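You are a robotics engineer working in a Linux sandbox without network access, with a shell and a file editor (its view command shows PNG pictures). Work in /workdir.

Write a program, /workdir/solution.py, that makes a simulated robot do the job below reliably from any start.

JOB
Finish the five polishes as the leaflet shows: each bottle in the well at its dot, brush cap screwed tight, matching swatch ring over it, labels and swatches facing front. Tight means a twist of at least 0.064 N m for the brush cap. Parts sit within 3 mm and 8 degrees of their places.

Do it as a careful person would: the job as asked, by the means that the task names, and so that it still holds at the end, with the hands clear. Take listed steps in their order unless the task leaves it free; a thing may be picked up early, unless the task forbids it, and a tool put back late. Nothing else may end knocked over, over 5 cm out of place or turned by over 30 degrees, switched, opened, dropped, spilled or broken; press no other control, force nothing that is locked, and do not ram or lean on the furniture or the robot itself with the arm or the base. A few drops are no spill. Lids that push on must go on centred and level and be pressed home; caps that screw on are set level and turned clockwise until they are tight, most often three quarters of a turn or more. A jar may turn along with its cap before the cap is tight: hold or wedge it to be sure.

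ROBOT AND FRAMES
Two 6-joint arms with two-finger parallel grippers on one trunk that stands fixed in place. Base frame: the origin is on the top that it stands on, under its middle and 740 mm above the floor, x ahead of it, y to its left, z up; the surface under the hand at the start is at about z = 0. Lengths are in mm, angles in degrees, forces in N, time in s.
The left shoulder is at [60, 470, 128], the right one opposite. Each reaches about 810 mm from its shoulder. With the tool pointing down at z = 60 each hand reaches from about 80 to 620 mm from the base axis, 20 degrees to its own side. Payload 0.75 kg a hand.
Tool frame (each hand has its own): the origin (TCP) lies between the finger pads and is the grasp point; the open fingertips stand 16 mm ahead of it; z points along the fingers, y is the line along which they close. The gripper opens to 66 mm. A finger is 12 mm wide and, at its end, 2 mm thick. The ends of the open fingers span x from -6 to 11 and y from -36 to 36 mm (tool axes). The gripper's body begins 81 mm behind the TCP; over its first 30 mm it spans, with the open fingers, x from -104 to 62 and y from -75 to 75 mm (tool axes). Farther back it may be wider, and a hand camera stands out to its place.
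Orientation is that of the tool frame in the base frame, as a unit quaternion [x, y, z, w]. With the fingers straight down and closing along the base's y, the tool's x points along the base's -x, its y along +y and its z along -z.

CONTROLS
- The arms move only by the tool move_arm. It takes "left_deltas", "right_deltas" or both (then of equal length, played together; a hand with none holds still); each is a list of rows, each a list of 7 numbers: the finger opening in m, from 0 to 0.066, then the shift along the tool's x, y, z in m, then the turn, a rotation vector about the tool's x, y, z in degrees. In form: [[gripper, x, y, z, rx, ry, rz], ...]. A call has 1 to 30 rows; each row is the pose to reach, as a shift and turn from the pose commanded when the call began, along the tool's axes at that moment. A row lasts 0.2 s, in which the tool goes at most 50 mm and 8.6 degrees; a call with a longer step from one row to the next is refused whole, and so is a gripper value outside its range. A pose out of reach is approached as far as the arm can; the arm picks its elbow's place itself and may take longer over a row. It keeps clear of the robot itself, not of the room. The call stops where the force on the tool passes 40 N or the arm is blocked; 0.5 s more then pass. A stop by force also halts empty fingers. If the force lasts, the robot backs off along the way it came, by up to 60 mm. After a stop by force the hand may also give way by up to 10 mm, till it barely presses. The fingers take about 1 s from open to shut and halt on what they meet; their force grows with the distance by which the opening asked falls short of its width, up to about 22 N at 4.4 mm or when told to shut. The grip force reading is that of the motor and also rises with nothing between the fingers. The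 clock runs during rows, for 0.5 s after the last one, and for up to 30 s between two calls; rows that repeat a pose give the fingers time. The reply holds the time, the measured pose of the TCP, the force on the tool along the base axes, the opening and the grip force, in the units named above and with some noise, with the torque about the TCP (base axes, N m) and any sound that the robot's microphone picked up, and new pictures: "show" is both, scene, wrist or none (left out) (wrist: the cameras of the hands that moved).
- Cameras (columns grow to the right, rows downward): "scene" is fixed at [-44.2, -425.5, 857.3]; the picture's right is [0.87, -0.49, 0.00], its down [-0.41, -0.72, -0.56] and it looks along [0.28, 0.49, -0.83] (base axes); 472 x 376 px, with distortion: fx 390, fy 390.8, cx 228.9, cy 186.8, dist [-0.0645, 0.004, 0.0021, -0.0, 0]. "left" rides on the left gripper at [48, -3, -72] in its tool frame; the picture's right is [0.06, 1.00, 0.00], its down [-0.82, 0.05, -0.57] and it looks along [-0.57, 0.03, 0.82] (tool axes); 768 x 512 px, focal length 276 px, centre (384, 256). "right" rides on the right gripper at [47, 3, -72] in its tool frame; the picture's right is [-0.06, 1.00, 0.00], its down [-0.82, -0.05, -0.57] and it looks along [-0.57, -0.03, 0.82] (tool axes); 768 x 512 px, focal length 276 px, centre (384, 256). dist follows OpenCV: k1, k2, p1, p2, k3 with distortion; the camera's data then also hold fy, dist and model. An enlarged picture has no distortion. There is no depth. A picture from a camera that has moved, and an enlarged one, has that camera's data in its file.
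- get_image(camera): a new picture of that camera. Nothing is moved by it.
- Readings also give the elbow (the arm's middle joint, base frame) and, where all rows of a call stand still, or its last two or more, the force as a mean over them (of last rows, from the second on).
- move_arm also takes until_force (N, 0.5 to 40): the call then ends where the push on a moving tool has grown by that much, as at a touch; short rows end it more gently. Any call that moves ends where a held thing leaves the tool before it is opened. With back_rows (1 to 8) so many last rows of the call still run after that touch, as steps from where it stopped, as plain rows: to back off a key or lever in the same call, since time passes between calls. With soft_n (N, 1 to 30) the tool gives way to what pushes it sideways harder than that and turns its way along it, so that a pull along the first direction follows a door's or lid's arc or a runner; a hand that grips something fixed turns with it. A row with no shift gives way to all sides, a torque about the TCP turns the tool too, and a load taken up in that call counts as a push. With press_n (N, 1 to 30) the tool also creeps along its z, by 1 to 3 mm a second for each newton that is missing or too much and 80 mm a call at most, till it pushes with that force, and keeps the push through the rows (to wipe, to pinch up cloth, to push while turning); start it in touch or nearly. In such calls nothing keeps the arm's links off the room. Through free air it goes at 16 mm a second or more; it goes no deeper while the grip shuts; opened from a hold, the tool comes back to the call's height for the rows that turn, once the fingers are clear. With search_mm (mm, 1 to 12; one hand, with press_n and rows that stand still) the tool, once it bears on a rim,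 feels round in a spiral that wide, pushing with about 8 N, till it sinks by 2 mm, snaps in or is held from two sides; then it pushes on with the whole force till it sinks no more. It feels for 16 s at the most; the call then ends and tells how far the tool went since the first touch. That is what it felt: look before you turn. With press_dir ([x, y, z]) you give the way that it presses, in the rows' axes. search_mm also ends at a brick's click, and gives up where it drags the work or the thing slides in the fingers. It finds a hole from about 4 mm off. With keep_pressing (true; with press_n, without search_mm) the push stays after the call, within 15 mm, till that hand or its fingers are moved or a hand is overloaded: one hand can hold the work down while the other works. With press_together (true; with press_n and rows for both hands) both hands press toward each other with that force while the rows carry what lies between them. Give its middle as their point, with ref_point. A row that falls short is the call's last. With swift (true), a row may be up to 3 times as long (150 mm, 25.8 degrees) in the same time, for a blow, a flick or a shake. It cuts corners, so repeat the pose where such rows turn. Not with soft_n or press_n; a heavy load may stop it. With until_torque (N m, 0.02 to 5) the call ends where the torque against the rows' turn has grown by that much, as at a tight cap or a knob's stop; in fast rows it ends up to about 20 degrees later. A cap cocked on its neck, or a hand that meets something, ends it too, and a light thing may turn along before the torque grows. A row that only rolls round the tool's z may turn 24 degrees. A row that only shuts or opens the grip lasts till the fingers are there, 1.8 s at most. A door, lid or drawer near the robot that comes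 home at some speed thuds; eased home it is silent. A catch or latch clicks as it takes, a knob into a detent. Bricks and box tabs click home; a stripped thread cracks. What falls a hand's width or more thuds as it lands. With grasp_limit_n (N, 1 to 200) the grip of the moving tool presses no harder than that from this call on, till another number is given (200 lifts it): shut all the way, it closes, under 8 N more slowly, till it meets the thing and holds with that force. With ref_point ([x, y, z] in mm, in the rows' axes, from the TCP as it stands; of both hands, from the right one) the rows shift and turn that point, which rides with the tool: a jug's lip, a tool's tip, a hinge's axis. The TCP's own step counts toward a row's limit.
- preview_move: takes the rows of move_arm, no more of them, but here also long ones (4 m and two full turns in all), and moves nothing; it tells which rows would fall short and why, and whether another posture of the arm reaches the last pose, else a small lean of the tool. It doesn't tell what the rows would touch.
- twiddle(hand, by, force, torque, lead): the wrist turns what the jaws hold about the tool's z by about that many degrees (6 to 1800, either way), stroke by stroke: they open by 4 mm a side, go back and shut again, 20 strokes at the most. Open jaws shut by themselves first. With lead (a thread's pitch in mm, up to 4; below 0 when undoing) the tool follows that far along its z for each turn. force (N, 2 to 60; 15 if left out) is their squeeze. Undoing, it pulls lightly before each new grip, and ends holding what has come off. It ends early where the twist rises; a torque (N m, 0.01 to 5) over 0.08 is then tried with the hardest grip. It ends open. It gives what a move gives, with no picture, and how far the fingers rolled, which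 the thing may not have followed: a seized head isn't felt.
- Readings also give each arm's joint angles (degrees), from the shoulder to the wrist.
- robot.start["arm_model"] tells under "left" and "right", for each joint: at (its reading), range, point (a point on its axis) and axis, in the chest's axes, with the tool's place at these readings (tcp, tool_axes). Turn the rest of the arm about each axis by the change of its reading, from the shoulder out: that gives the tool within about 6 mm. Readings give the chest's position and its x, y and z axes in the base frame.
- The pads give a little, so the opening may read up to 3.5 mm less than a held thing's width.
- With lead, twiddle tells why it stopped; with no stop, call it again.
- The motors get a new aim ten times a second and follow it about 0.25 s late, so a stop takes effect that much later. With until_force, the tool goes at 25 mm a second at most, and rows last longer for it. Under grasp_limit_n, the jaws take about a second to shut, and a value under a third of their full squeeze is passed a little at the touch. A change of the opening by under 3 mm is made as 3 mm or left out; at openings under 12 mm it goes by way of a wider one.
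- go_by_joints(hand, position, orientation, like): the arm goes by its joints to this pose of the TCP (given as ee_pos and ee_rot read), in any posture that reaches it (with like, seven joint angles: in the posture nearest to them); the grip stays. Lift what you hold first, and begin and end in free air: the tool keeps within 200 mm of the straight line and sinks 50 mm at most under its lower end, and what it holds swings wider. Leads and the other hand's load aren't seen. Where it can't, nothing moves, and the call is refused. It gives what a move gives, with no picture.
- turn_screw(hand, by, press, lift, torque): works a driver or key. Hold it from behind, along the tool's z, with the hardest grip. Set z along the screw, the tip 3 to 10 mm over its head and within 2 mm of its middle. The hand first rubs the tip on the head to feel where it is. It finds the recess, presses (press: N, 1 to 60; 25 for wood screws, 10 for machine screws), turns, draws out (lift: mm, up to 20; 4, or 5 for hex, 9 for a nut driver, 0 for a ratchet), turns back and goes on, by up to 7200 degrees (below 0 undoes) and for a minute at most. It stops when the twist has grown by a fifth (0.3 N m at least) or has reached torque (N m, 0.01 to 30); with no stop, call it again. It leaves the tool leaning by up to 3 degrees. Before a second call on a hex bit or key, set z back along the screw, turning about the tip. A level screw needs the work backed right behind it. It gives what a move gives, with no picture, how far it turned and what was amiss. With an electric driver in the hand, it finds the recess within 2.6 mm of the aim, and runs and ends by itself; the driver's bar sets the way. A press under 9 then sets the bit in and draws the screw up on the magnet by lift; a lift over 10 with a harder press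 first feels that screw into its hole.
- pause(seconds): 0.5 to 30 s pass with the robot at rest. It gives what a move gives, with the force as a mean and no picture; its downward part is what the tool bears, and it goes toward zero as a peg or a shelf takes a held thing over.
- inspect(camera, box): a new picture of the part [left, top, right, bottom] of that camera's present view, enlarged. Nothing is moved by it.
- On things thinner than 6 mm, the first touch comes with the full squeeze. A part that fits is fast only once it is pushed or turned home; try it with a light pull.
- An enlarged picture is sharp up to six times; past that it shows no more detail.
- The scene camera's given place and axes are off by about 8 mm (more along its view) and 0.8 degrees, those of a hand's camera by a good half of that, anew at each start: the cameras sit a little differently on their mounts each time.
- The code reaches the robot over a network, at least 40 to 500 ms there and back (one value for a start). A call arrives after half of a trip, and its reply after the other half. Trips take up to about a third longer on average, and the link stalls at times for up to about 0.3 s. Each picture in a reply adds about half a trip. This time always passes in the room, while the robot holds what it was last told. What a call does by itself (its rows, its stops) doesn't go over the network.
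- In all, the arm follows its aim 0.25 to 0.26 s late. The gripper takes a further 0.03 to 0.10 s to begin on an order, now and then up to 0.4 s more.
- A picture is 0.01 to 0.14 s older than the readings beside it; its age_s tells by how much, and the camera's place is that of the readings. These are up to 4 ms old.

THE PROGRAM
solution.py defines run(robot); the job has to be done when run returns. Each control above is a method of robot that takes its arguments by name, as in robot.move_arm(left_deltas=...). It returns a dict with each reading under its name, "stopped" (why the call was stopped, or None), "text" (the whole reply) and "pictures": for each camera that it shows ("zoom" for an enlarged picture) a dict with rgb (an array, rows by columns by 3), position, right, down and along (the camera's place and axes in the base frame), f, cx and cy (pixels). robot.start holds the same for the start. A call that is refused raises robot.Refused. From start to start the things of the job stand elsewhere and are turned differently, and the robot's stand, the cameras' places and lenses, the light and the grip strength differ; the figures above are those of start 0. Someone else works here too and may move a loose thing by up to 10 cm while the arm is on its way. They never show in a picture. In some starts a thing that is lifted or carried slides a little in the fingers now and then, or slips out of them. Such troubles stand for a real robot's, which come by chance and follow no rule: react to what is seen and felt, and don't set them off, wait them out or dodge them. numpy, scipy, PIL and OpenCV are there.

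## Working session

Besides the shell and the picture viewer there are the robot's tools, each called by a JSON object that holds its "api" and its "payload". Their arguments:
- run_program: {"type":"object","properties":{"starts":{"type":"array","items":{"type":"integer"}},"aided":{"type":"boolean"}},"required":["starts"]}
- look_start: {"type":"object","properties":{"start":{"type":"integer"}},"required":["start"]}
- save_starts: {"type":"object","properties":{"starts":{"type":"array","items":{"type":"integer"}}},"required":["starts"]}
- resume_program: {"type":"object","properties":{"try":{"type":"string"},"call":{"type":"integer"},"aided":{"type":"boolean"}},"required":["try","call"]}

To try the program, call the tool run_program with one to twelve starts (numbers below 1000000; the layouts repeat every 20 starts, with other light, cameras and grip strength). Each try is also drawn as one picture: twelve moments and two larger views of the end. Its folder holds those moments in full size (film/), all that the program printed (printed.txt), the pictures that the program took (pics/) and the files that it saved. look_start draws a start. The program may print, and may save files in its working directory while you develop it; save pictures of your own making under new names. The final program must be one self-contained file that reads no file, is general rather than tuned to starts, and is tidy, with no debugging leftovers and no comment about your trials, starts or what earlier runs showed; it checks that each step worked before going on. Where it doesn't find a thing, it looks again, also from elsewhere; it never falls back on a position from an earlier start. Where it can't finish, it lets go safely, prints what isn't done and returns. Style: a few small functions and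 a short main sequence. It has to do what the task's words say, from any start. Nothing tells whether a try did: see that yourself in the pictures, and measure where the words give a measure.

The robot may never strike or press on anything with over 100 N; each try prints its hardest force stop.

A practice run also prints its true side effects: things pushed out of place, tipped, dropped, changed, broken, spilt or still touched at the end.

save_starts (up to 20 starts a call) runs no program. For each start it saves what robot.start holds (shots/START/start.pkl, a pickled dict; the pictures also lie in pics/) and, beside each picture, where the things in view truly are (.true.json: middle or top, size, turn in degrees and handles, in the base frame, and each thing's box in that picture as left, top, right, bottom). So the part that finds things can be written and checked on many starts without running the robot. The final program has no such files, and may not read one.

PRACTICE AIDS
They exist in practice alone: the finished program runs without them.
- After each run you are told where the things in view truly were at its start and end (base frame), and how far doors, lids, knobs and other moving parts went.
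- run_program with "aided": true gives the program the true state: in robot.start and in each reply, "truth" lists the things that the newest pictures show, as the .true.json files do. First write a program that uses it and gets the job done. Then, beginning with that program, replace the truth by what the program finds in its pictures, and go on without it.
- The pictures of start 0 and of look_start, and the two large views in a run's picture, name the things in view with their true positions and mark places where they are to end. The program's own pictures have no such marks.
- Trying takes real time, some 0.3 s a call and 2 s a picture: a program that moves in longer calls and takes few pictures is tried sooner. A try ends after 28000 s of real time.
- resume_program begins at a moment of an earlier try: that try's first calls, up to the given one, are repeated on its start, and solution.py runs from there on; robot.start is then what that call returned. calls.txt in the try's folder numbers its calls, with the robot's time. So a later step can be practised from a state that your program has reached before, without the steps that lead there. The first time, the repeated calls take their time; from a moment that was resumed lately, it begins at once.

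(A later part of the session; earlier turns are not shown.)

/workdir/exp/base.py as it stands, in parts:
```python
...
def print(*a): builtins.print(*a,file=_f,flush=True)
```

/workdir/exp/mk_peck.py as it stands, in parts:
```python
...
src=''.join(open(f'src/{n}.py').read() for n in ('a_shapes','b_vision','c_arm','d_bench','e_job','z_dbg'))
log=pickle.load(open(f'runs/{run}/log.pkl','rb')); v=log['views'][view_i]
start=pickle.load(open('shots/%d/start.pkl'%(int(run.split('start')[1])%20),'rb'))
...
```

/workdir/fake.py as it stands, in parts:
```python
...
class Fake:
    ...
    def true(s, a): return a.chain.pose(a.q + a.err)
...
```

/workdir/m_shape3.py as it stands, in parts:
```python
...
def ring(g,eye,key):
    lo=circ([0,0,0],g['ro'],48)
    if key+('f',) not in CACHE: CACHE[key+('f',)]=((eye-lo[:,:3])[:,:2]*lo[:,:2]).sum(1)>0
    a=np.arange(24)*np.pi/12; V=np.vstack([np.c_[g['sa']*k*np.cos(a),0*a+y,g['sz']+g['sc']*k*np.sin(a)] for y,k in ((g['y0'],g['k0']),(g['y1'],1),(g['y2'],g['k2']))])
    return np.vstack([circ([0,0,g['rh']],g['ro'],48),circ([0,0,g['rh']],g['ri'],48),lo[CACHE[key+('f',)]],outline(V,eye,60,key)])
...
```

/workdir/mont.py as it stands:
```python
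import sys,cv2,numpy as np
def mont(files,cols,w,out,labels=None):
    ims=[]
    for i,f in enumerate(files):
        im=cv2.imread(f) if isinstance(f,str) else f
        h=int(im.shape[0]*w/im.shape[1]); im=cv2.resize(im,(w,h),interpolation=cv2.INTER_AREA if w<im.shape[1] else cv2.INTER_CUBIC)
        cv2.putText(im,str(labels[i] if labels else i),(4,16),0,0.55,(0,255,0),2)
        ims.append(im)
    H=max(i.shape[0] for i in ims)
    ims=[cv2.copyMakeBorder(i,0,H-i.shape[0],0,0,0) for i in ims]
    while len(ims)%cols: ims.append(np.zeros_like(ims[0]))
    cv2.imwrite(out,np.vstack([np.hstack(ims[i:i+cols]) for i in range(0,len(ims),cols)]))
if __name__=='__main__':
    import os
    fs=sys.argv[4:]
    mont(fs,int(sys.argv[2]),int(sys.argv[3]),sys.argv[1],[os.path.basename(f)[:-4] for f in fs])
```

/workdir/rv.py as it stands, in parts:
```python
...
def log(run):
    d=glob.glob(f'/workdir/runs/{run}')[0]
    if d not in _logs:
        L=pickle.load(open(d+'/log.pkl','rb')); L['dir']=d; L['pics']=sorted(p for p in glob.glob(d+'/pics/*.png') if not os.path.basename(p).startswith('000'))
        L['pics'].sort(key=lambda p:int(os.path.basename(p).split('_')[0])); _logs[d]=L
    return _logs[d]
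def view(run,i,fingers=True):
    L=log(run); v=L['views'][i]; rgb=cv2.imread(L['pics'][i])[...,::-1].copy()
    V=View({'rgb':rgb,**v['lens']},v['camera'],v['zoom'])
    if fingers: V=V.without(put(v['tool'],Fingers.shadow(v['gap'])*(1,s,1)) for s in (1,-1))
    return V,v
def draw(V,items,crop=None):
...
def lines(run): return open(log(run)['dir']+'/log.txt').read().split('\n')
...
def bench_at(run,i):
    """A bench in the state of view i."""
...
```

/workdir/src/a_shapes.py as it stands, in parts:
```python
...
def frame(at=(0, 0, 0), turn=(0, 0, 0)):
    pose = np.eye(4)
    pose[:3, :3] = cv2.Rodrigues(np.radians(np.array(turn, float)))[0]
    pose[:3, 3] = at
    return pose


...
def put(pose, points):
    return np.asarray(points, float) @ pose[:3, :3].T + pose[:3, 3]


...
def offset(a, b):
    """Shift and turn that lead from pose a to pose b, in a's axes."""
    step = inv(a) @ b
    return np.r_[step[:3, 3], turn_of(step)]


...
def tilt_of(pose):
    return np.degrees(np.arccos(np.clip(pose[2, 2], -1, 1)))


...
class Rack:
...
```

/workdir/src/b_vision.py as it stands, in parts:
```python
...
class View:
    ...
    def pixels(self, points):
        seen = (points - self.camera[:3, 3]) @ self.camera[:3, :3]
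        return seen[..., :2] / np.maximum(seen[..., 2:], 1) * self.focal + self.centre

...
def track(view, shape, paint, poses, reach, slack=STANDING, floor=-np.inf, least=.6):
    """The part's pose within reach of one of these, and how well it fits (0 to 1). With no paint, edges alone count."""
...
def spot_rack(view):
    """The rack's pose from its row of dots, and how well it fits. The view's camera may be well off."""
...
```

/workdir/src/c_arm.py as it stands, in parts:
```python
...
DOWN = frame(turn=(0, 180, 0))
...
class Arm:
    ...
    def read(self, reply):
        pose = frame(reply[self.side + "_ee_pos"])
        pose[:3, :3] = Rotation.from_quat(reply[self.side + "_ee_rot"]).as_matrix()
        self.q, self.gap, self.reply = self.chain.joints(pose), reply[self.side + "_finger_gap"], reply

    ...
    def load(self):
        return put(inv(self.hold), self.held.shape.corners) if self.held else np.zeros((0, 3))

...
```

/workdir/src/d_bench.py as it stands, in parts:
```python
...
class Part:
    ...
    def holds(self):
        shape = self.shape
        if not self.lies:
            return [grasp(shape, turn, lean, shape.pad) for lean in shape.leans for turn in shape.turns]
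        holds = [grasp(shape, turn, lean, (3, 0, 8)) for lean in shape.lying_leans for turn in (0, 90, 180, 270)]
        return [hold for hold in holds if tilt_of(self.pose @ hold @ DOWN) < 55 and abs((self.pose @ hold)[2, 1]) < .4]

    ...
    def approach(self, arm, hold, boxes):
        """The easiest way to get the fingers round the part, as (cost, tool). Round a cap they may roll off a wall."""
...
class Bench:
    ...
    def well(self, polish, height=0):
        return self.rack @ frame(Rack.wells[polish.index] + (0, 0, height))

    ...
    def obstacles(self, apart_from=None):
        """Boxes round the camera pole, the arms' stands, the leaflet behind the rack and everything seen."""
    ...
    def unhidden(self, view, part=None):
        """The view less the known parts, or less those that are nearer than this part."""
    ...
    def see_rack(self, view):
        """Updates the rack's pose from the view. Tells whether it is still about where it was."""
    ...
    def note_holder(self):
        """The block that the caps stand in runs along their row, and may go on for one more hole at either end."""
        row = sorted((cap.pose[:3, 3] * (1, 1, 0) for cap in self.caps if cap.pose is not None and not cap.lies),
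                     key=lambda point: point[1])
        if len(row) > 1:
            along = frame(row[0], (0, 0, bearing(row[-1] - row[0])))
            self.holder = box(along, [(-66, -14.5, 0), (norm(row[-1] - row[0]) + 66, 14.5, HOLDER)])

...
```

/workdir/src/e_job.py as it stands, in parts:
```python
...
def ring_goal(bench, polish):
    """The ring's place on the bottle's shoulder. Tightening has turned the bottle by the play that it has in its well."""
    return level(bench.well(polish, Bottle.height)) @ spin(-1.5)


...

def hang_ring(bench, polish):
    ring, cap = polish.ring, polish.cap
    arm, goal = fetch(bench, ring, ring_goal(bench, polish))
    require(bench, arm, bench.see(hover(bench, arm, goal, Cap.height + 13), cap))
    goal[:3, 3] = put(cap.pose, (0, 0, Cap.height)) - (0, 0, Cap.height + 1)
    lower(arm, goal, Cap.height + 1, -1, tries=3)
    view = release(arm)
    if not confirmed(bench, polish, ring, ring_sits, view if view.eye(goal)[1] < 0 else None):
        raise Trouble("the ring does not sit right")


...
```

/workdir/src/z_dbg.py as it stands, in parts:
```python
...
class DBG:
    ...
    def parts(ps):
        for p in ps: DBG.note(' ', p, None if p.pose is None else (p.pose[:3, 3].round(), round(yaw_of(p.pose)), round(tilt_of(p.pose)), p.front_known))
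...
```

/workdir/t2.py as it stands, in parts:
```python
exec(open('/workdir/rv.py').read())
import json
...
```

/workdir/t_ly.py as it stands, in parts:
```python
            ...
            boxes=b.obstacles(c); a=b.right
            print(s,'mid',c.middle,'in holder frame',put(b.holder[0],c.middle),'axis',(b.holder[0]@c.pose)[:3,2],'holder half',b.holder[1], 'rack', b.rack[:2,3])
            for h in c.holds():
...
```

```bash
cd /workdir && cat > t3.py <<'EOF'
exec(open('/workdir/rv.py').read())
cases=[]
for run in sorted(glob.glob('runs/02[45]_start*')):
    run=run[5:]; col=None
    for l in lines(run) if os.path.exists(f'runs/{run}/log.pkl') else []:
        w=l.split()
        if 'hang_ring' in l and '=====' in l: col=w[-1]
        if len(w)>3 and w[3]=='RING': cases.append((run,int(w[2][1:]),col,l[l.index('RING'):][:52]))
ims=[]
for run,i,col,txt in cases:
    V,v=view(run,i); b,arm=bench_at(run,i); p=b.polishes[Rack.colours.index(col)]; ring=p.ring
    p.cap=min([c for c in b.caps if c.pose is not None],key=lambda c:norm(c.pose[:3,3]-b.well(p,36)[:3,3]))
    b.see_rack(V); goal=ring_goal(b,p)
    U=b.unhidden(V,ring)
    out=''
    ring.pose=goal
    U=b.unhidden(V,ring)
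    for slack in ((3,3,3,.5,.5,4),(2,2,.5,.3,.3,4)):
        pose,fit=track(U,Ring,None,[goal],2.5,slack,22,.3)
        out+=' | %.2f %s'%(fit,np.round(offset(goal,pose)[[0,1,2,3,4,5]],1))
    print(run[4:],i,col[:3],txt[5:],out)
    if abs(offset(goal,pose)[5])>3.5 or fit<.6: ims.append(draw(V,[(Ring,pose)],(goal[:3,3]+(0,0,10),30)))
print(len(ims))
ims=[cv2.resize(i,(320,320)) for i in ims[:12]]
while len(ims)%6: ims.append(0*ims[0])
cv2.imwrite('m.jpg',np.vstack([np.hstack(ims[i:i+6]) for i in range(0,len(ims),6)]))
EOF
python3 t3.py
```

```text
start123 101 red 26.26 [ 0.43 -0.12  0.32  1.31 -0.31 -0.1 ] [-2  | 0.94 [-0.5 -0.2 -0.1  0.2  0.1 -1.5] | 0.94 [-0.5 -0.2 -0.   0.1  0.  -1.5]
start123 114 tea 25.03 [-0.91 -0.12  0.52 -0.91  0.26  3.81] [ 0  | 0.93 [-1.2  0.5  0.1 -0.1  0.2  2.8] | 0.93 [-1.2  0.5  0.  -0.1  0.1  3. ]
start123 117 pur 25.75 [ 0.13 -0.53  0.17  1.23 -0.84 -0.13] [-1  | 0.87 [ 0.   0.1  0.3  0.1 -0.1 -0.6] | 0.78 [-0.   0.   0.2  0.1 -0.1 -0.6]
start123 128 yel 30.55 [-0.01  2.39  0.14 -4.14  3.37 -0.09] [-0  | 0.87 [-0.   0.  -0.1  0.2 -0.   0.4] | 0.81 [-0.1  0.1 -0.1  0.1 -0.   0. ]
start123 130 yel 25.16 [ 0.14 -0.42 -0.08 -0.14  0.25  2.66] [-0  | 0.77 [ 0.4 -0.   0.1 -0.1  0.1  3.2] | 0.64 [ 0.3 -0.  -0.   0.   0.   2.3]
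start136 176 tea 25.28 [ 1.85 -1.94 -0.11 -0.58  0.02  0.48] [ 1  | 0.92 [ 1.8 -1.6  0.5  0.  -0.1 -0.4] | 0.92 [ 1.8 -1.4  0.2  0.  -0.  -0.6]
start136 179 red 26.00 [ 1.17 -2.68  0.   -1.05 -0.08 -1.83] [ 2  | 0.77 [ 0.8 -1.8  0.1 -0.2 -0.   0.9] | 0.77 [ 0.8 -1.6 -0.1 -0.   0.   0.4]
start136 199 pin 24.14 [-1.77 -0.76  0.1   0.77  0.    4.09] [ 0  | 0.70 [-1.2 -1.  -0.1 -0.   0.1  4.4] | 0.70 [-1.2 -1.  -0.1 -0.   0.   4.6]
start139 183 yel 24.79 [ 1.21 -1.99 -0.74 -0.36 -0.16 -1.12] [-2  | 0.53 [ 1.1 -1.9  1.8 -0.   0.1  0.9] | 0.77 [ 1.4 -0.4 -0.1  0.   0.  -0.3]
start139 189 tea 24.33 [ 0.91 -0.98  0.38  0.06 -0.04  0.18] [-1  | 0.92 [ 0.8  0.3 -0.1  0.   0.   1.9] | 0.92 [ 0.8  0.3 -0.1  0.   0.   1.9]
start139 213 pur 25.32 [ 1.68  0.34  1.03 -0.6   0.51 -0.4 ] [ 0  | 0.75 [ 1.6 -0.2  0.4  0.1 -0.2 -0.5] | 0.80 [ 1.6  0.  -0.   0.  -0.  -1.2]
start139 218 pin 24.86 [-1.69 -0.72 -0.34  0.7  -0.82  0.05] [-0  | 0.93 [-2.   0.5  0.6  0.1 -0.1  2. ] | 0.96 [-2.   0.3  0.2  0.1 -0.1  1.7]
start301 88 red 26.04 [ 0.58  0.59  0.27  3.73 -0.32 -2.38] [ 0  | 0.70 [ 0.7 -0.4  0.8  0.1  0.1  0.3] | 0.71 [ 0.7 -0.1  0.   0.   0.   0.3]
start301 94 yel 24.30 [ 0.34  1.3   1.16 -0.17  0.46  0.75] [ 1  | 0.65 [ 0.1 -1.   2.  -0.  -0.2 -0.1] | 0.70 [ 0.3 -0.1 -0.   0.   0.  -0.8]
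start301 106 pur 29.34 [ 0.06  5.14 -0.57 -2.92 -2.7  -0.04] [ 3  | 0.75 [-1.   0.1 -0.2 -0.1 -0.1 13.7] | 0.78 [-1.   0.1 -0.2 -0.  -0.  13.8]
start301 108 pur 26.49 [-0.93  1.9   0.46 -0.55  0.46 10.62] [ 3  | 0.74 [-0.8 -0.5  0.4 -0.4  0.2 15.7] | 0.72 [-0.8 -0.4  0.2 -0.1  0.1 15.8]
start301 117 tea 26.18 [ 1.4   4.3   1.01  1.64 -0.78  0.3 ] [ 3  | 0.75 [ 0.7  1.2 -0.3  0.  -0.1 -1.3] | 0.75 [ 0.7  1.2 -0.2  0.  -0.  -1.7]
start301 130 pur 26.72 [ 2.13  5.71  0.95  1.3  -0.85 -0.05] [ 3  | 0.82 [ 0.5  2.3  1.3  0.  -0.2 -3.8] | 0.75 [ 0.5  1.9  0.3  0.1 -0.1 -1. ]
start301 132 pur 25.20 [ 0.87  3.24  0.52  3.33  0.1  -3.02] [ 2  | 0.70 [ 0.7  0.7  0.7  0.1  0.  -0.7] | 0.74 [ 0.7  1.  -0.1  0.   0.  -0.7]
start302 387 red 24.57 [-1.47  0.9   1.49 -0.65  0.67  2.04] [0.  | 0.73 [-1.   0.6  0.5 -0.2  0.1 -1.2] | 0.73 [-1.   0.7  0.3 -0.1  0.  -1.3]
start302 390 yel 24.10 [-1.66  0.53  1.44 -0.9  -0.17 -0.73] [-0  | 0.74 [-1.5  1.4 -0.   0.   0.  27.3] | 0.74 [-1.5  1.4  0.1 -0.   0.  27.3]
start302 393 tea 26.49 [-1.83 -2.02  0.67 -0.42  1.01 -0.61] [-1  | 0.79 [-1.7 -0.3 -0.2  0.1  0.2 28.8] | 0.77 [-1.7 -0.4  0.1  0.   0.1 28.8]
start303 209 red 26.15 [-0.88 -1.15 -0.49 -0.75  0.06  1.04] [ 0  | 0.76 [-0.9 -1.6  0.5  0.  -0.1 -0.9] | 0.79 [-0.9 -1.4  0.2  0.  -0.1 -1. ]
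start303 217 yel 24.95 [0.71 0.73 0.09 1.25 0.22 1.16] [ 0.91 -0  | 0.94 [ 0.8 -1.  -0.   0.1  0.1 -0.2] | 0.94 [ 0.8 -1.  -0.1  0.1  0.  -0.5]
start303 231 pur 26.09 [-0.74  1.21  0.05 -0.03  0.19  0.98] [ 2  | 0.73 [-0.4 -0.6  0.2 -0.2  0.1 18.7] | 0.63 [-0.4 -0.7 -0.   0.   0.  17. ]
start303 235 tea 25.97 [ 2.27  3.87  0.48  1.43  0.09 -0.55] [ 2  | 0.86 [ 1.9  0.7  0.2  0.1 -0.  -1.1] | 0.91 [ 2.   0.6  0.1  0.1 -0.  -1.1]
start304 374 red 24.63 [ 1.19 -1.63  0.29 -0.48 -0.37  3.34] [ 1  | 0.74 [ 0.7 -2.5  4.  -0.   0.1  3.4] | 0.85 [ 0.5 -0.9  0.2  0.   0.   4.3]
start312 140 red 25.79 [-0.88 -1.13  0.35 -0.51  0.67 -1.2 ] [-0  | 0.80 [-0.8 -1.   0.3 -0.   0.2 -1. ] | 0.77 [-0.8 -1.   0.1 -0.   0.1 -1. ]
start312 143 yel 25.26 [-0.35  0.54  0.    0.91  1.26 33.95] [ 0  | 0.63 [-0.1 -0.1  0.8  0.1  0.1  1.2] | 0.62 [-0.2  0.2  0.3  0.   0.1  1. ]
start312 145 yel 25.51 [-0.28  0.5   0.54  3.73  1.16 -0.65] [ 1  | 0.72 [-0.2  0.2  0.4 -0.   0.   0.2] | 0.65 [-0.2  0.2  0.  -0.   0.   0.2]
start312 150 tea 25.28 [-0.35 -1.22  0.54 -0.84  3.04  4.46] [-0  | 0.48 [-0.1 -2.7  2.1  0.   0.1  5.6] | 0.42 [-0.1 -1.8 -0.  -0.  -0.   5.2]
start312 153 pur 24.93 [-0.75 -0.9   2.04  0.05  2.29  1.13] [ 1  | 0.83 [-0.5 -0.9  2.  -0.1  0.3  1.5] | 0.72 [-0.6 -0.2  0.3  0.   0.1  2. ]
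start312 158 pin 25.30 [-1.23  0.28  1.44  1.73  1.44  1.53] [ 1  | 0.67 [-1.   0.1  2.  -0.   0.2 25.9] | 0.74 [-1.1  0.8  0.3  0.   0.1 26.4]
start317 155 red 24.46 [ 0.59 -2.65  3.33 -4.34  0.52  1.21] [ 0  | 0.90 [ 0.7 -1.2  3.4  0.  -0.1  1.8] | 0.80 [ 0.9  0.3 -0.2  0.   0.   1.1]
start317 159 yel 24.66 [-0.81 -0.4   0.73 -2.5  -1.75  0.96] [ 1  | 0.67 [-1.1  0.3  0.1 -0.   0.  -1.6] | 0.72 [-1.1  0.4 -0.1 -0.   0.  -0.4]
start317 162 tea 27.45 [ 1.57 -1.21 -0.65  0.34 -1.96 -8.32] [ 0  | 0.45 [  1.5  -4.3   3.6  -0.1  -0.2 -17.1] | 0.51 [  1.1  -2.    0.5   0.    0.  -10. ]
start317 164 tea 29.06 [-0.74  0.34 -2.18  9.79 -0.02 -2.35] [-0  | 0.80 [-0.8  0.3  0.1 -0.   0.1 -1.2] | 0.75 [-0.8  0.3  0.  -0.   0.  -1.4]
start320 93 pin 25.72 [ 0.35 -2.4   2.04 -0.83 -2.81  0.53] [-0  | 0.81 [-0.1 -1.4  1.2 -0.  -0.1 -0.3] | 0.81 [-0.1 -0.9  0.  -0.  -0.  -0.7]
start320 101 pur 25.46 [ 0.36 -2.26  1.84  0.72 -2.79  1.12] [-0  | 0.77 [ 0.  -2.1  1.5  0.  -0.1  0.3] | 0.76 [-0.1 -1.6  0.1  0.   0.   0.7]
start320 106 tea 25.46 [ 1.25 -1.91  1.64  1.95 -2.99  1.28] [-0  | 0.72 [ 0.8 -3.   3.3 -0.  -0.2  1.4] | 0.82 [ 1.  -1.4 -0.3  0.  -0.1  0.4]
start320 109 yel 25.60 [ 1.11 -1.04  0.24 -1.06  0.59  0.71] [-0  | 0.87 [ 1.2 -0.8  0.   0.  -0.   1.6] | 0.91 [ 1.2 -0.8 -0.1  0.  -0.   1.5]
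start320 114 red 25.50 [-0.91 -1.39  0.89 -0.19  0.35  0.15] [-0  | 0.73 [-0.5 -2.5  3.7 -0.1 -0.1 -1.3] | 0.81 [-1.  -1.1  0.1  0.   0.1  1.4]
start321 110 red 25.63 [ 0.02 -0.89  0.72  1.14  2.04  0.32] [ 0  | 0.69 [ 0.2 -1.   0.6  0.1  0.1  1.1] | 0.65 [ 0.2 -0.8  0.2  0.   0.   0.9]
start321 118 yel 26.71 [ 1.99 -1.55  1.63  1.76 -4.55 -2.05] [ 0  | 0.60 [ 0.9  0.4 -0.   0.1  0.  -0.4] | 0.62 [ 0.9  0.4 -0.   0.   0.  -0.4]
start321 121 tea 23.85 [-0.92  0.61  0.85 -1.09 -1.01 -1.74] [ 1  | 0.77 [-1.   1.1  0.3 -0.1  0.  -3.1] | 0.74 [-1.   1.2  0.  -0.  -0.  -3.3]
start321 124 pur 24.92 [-0.56 -0.51  0.39 -1.79 -0.31 -1.19] [ 0  | 0.68 [-0.5 -0.6  0.6 -0.1  0.  -1.4] | 0.71 [-0.6 -0.4  0.3 -0.   0.  -1.5]
start321 127 pin 25.24 [-0.23 -0.73  0.2   0.4  -0.16  0.13] [-0  | 0.82 [-0.2 -0.7  0.1  0.  -0.1  0.2] | 0.84 [-0.2 -0.6 -0.3 -0.  -0.   0.2]
start326 103 pin 23.51 [-0.1  -0.31  1.01 -0.46 -0.29  0.67] [ 0  | 0.73 [-0.2 -0.1  0.7 -0.   0.   0.9] | 0.85 [-0.3  0.2  0.1  0.  -0.   1.6]
start326 111 pur 24.97 [-0.41 -1.86  1.25 -2.49  0.4  -0.11] [ 0  | 0.82 [-0.3 -1.4  1.  -0.3 -0.  -0.1] | 0.78 [-0.3 -0.9 -0.2 -0.  -0.   0.5]
start326 116 tea 25.91 [ 0.2  -1.87  1.87  2.58 -1.04  5.53] [ 0  | 0.58 [ 0.2 -2.   1.7 -0.   0.   5.2] | 0.57 [ 0.1 -1.2 -0.  -0.  -0.   6.3]
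start326 121 tea 25.41 [ 0.65 -2.27  1.26 -0.43 -3.45 -1.5 ] [ 0  | 0.74 [ 0.2 -2.   0.8 -0.1 -0.2 -1.6] | 0.75 [ 0.2 -1.8  0.2  0.  -0.  -2. ]
start326 124 yel 26.05 [-1.24 -1.8   0.6  -1.74  1.08  1.18] [ 0  | 0.66 [-1.1 -1.6  0.3 -0.   0.1 -1.1] | 0.68 [-1.1 -1.4  0.2 -0.   0.  -1. ]
start326 129 red 25.77 [ 0.21 -1.75  1.66  0.77  1.89  5.29] [1.  | 0.76 [ 0.5 -2.4  3.1  0.1  0.1  5. ] | 0.75 [ 0.3 -1.2 -0.   0.  -0.   5. ]
12
```

View /workdir/m.jpg

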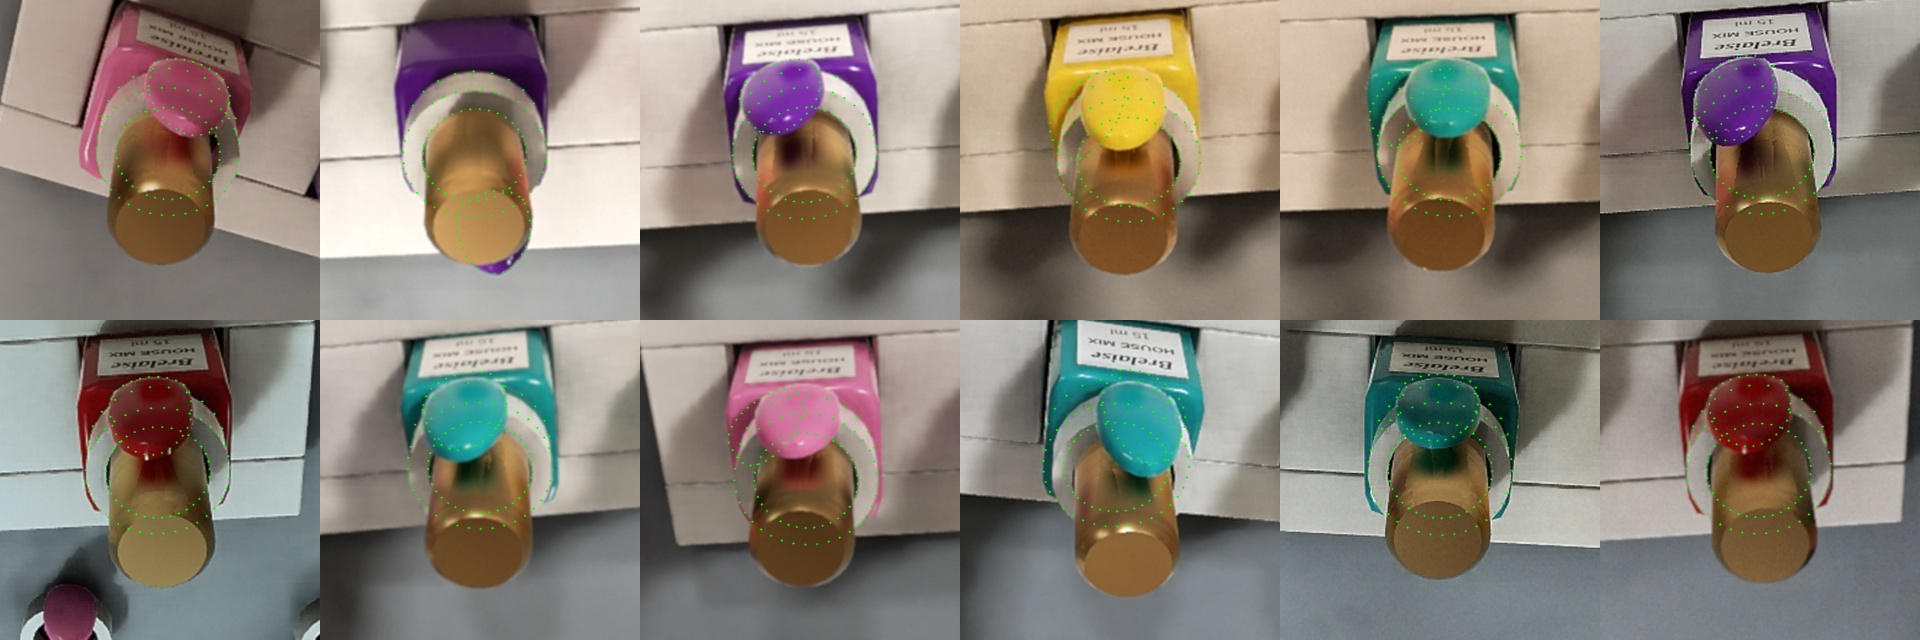

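```bash
cd /workdir && cp -r src src_bak_025 && cat > t1.py <<'EOF'
exec(open('/workdir/rv.py').read())
run='025_start322'; L=log(run)
b0,_=bench_at(run,54); b0.note_holder()
for i in (111,112):
    b,arm=bench_at(run,i); b.holder=b0.holder; c=b.parts[9]
    print(c.middle, c.pose[:3,2],'in holder',put(b.holder[0],c.middle))
    for h in c.holds():
        cost,tool=c.approach(arm,h,b.obstacles(c)); print('  lean',tilt_of(h@DOWN),'tilt',tilt_of(c.pose@h@DOWN),cost,np.degrees(np.arcsin(tool[2,1])),tool[:3,3])
EOF
python3 t1.py
```

```text
[ 409.16 -409.48   13.51] [-0.15 -0.97 -0.2 ] in holder [-43.33 -25.07  -5.49]
  lean 55.000000000000014 tilt 46.363019732434864 inf -1.0337652438100306e-14 [ 407.75 -418.72   16.56]
  lean 65.00000000000001 tilt 36.363019732434886 inf -1.0337652438100303e-14 [ 407.95 -417.38   18.  ]
  lean 90.00000000000001 tilt 11.363019732434909 37.590512539447424 -22.524113937549238 [ 414.92 -413.62   24.62]
  lean 89.99999999999999 tilt 11.363019732434909 36.87893714608291 22.524113937549235 [ 416.15 -405.63   26.26]
  lean 115.00000000000003 tilt 13.636980267565143 31.869358973847604 -22.524113937549238 [ 416.24 -404.5    26.29]
[ 404.68 -410.34   10.8 ] [-0.24 -0.95 -0.19] in holder [-44.17 -20.58  -8.2 ]
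  lean 55.000000000000014 tilt 45.82198835356235 inf -1.0350158561639047e-14 [ 402.42 -419.38   13.94]
  lean 65.00000000000001 tilt 35.821988353562375 inf -1.0350158561639044e-14 [ 402.75 -418.06   15.37]
  lean 90.00000000000001 tilt 10.821988353562439 inf -1.0350158561639047e-14 [ 404.06 -412.83   18.45]
  lean 89.99999999999999 tilt 10.821988353562439 inf 3.458239562942263e-15 [ 406.01 -404.97   20.  ]
  lean 115.00000000000003 tilt 14.178011646437708 44.181374690719466 -22.568151077635818 [ 412.26 -405.9    23.63]
```

```bash
cd /workdir && cat > t4.py <<'EOF'
exec(open('/workdir/rv.py').read())
import json
for s in (1,2,3,4,7,8,12,14,17):
    for f in glob.glob(f'shots/{s}/pics/*.true.json'):
        t=[x for x in json.load(open(f))['things'] if 'cap' in x['name'] and x['tilt']>45]
        if t: print(s,t[0]['centre'],t[0]['tilt'],t[0]['foot_top_z'],t[0]['size']); break
ims=[]
for s in (308,314,326):
    run='025_start%d'%s; L=log(run)
    idx=[i for i,v in enumerate(L['views']) if v['zoom']==1][:8]
    print(s,[(i,L['views'][i]['side'][0],L['views'][i]['camera'][:3,3].round()) for i in idx[:2]])
    ims+= [cv2.resize(cv2.imread(L['pics'][i]),(600,400)) for i in (0,5)]
cv2.imwrite('m.jpg',np.vstack([np.hstack(ims[0::2]),np.hstack(ims[1::2])]))
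EOF
python3 t4.py
```

```text
1 [285.0, -310.0, 15.0] 91 [6.0, 24.0] [18.0, 18.0, 62.0]
2 [411.0, -391.0, 15.0] 91 [6.0, 24.0] [18.0, 18.0, 62.0]
3 [348.0, -277.0, 15.0] 91 [6.0, 24.0] [18.0, 18.0, 62.0]
4 [256.0, -358.0, 15.0] 91 [6.0, 24.0] [18.0, 18.0, 62.0]
7 [344.0, -357.0, 15.0] 91 [6.0, 24.0] [18.0, 18.0, 62.0]
8 [357.0, -161.0, 15.0] 91 [3.0, 26.0] [18.0, 18.0, 62.0]
12 [352.0, -229.0, 15.0] 91 [6.0, 24.0] [18.0, 18.0, 62.0]
14 [390.0, -315.0, 15.0] 91 [6.0, 24.0] [18.0, 18.0, 62.0]
17 [419.0, -403.0, 15.0] 91 [6.0, 24.0] [18.0, 18.0, 62.0]
308 [(0, 'r', array([231., -57., 331.])), (1, 'r', array([247., -16., 220.]))]
314 [(0, 'r', array([231., -57., 332.])), (1, 'r', array([332., -92., 222.]))]
326 [(0, 'r', array([232., -56., 330.])), (1, 'r', array([324.,  11., 219.]))]
```

View /workdir/m.jpg

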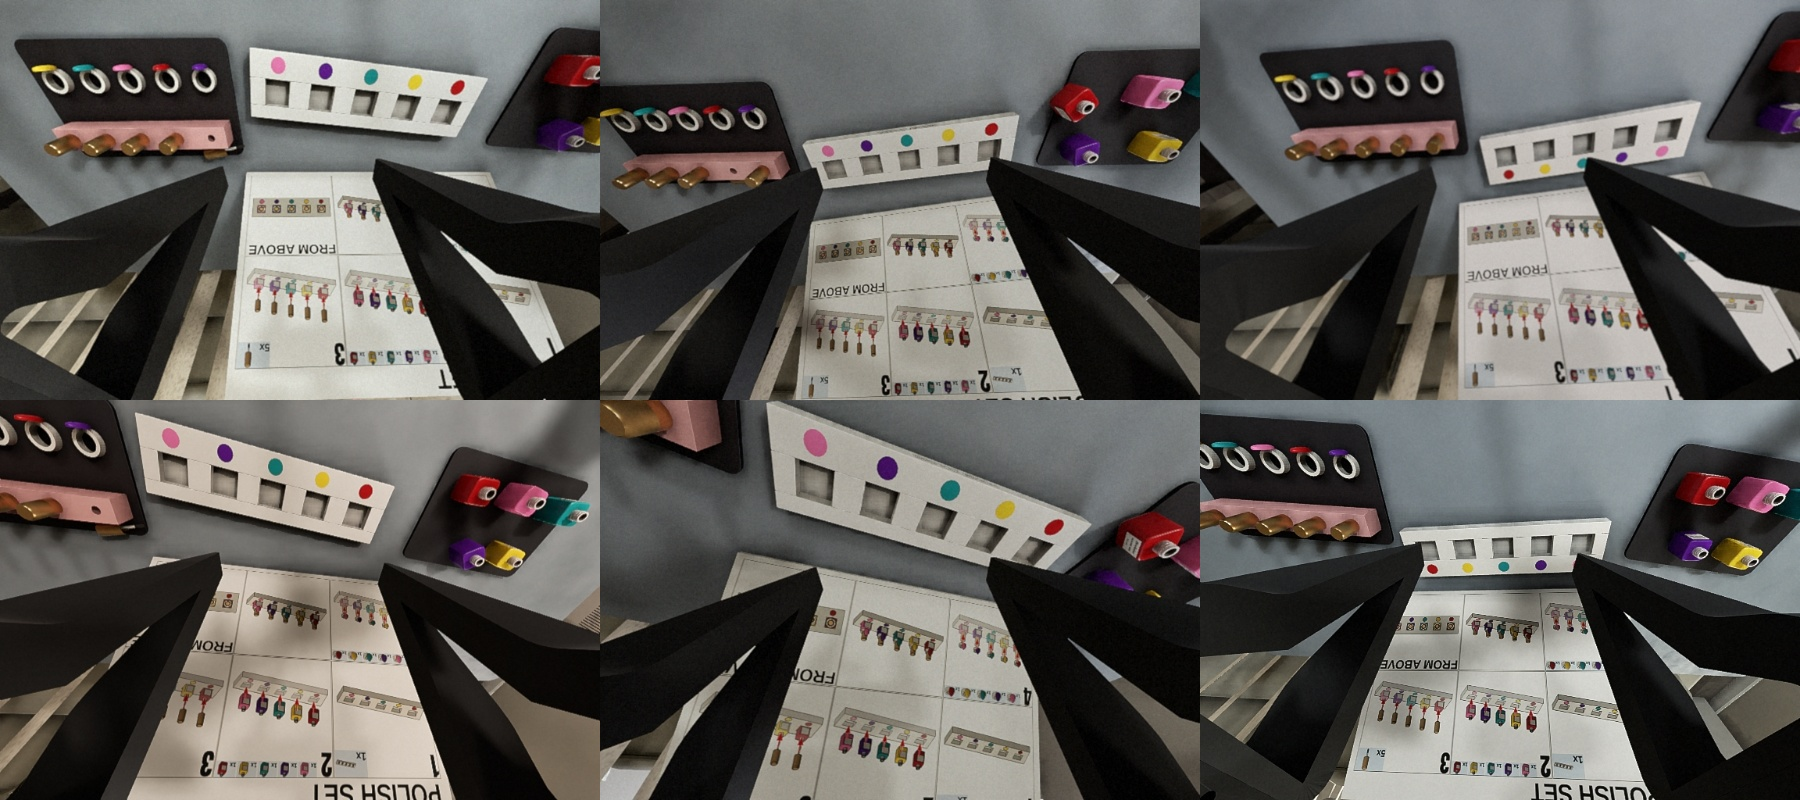

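```bash
cd /workdir && cat > t4.py <<'EOF'
exec(open('/workdir/rv.py').read())
run='025_start326'; L=log(run)
idx=[i for i,v in enumerate(L['views']) if v['zoom']==1 and i>12 and v['camera'][2,3]>290]
print([(i,L['views'][i]['side'][0],L['views'][i]['camera'][:3,3].round(),L['views'][i]['gap']) for i in idx][:14])
ims=[]
for i in (idx[0],idx[6],idx[-1]):
    V,v=view(run,i)
    P=frame((447,50,0),(0,0,4))@frame(turn=(0,20,0))
    Z,Y=np.meshgrid(np.arange(320,-40,-1.),np.arange(260,-260,-1.),indexing='ij')
    uv=V.pixels(put(P,np.dstack([0*Z,Y,Z])))
    ims.append(cv2.remap(V.rgb[...,::-1].copy(),uv.astype('f4'),None,cv2.INTER_LINEAR))
cv2.imwrite('m.jpg',np.hstack(ims))
EOF
python3 t4.py
```

```text
[(132, 'r', array([232., -63., 329.]), 25.7), (133, 'r', array([303., -62., 329.]), 25.7), (134, 'r', array([160., -62., 331.]), 25.7), (135, 'r', array([ 233., -151.,  329.]), 25.7), (136, 'r', array([ 304., -150.,  328.]), 25.7), (138, 'r', array([231., -61., 329.]), 25.7), (139, 'r', array([300., -61., 328.]), 25.7), (141, 'r', array([231., -61., 327.]), 25.7), (142, 'r', array([300., -61., 326.]), 25.7), (144, 'r', array([232., -60., 329.]), 25.7), (145, 'r', array([303., -59., 324.]), 25.7), (151, 'r', array([230., -61., 332.]), 25.2), (152, 'r', array([303., -60., 325.]), 25.2), (153, 'r', array([161., -58., 331.]), 25.2)]
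```

View /workdir/m.jpg

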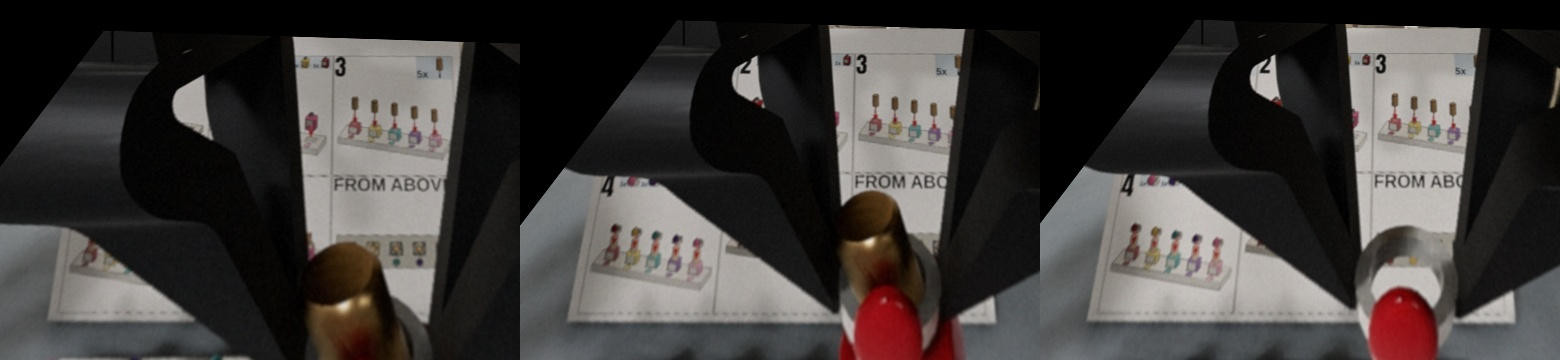

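```bash
cd /workdir && cat > t4.py <<'EOF'
exec(open('/workdir/rv.py').read())
def first(run,k=0):
    L=log(run); rack=next(v['rack'] for v in L['views'] if v['rack'] is not None)
    V,v=view(run,k); pose,fit=spot_rack(V); V.camera=rack@inv(pose)@V.camera
    return V,rack
ims=[]
for lean in (25,30,35):
    row=[]
    for run,foot,yaw in (('025_start326',(447,50,0),4),('025_start308',(415,76,0),-2.5),('025_start314',(487,-30,0),5)):
        V,rack=first(run)
        P=frame(foot,(0,0,yaw))@frame(turn=(0,lean,0))
        Z,Y=np.meshgrid(np.arange(320,-20,-1.),np.arange(260,-260,-1.),indexing='ij')
        uv=V.pixels(put(P,np.dstack([0*Z,Y,Z])))
        row.append(cv2.remap(V.rgb[...,::-1].copy(),uv.astype('f4'),None,cv2.INTER_LINEAR))
    ims.append(np.hstack(row))
cv2.imwrite('m.jpg',np.vstack(ims))
EOF
python3 t4.py
```

```text
(no output)
```

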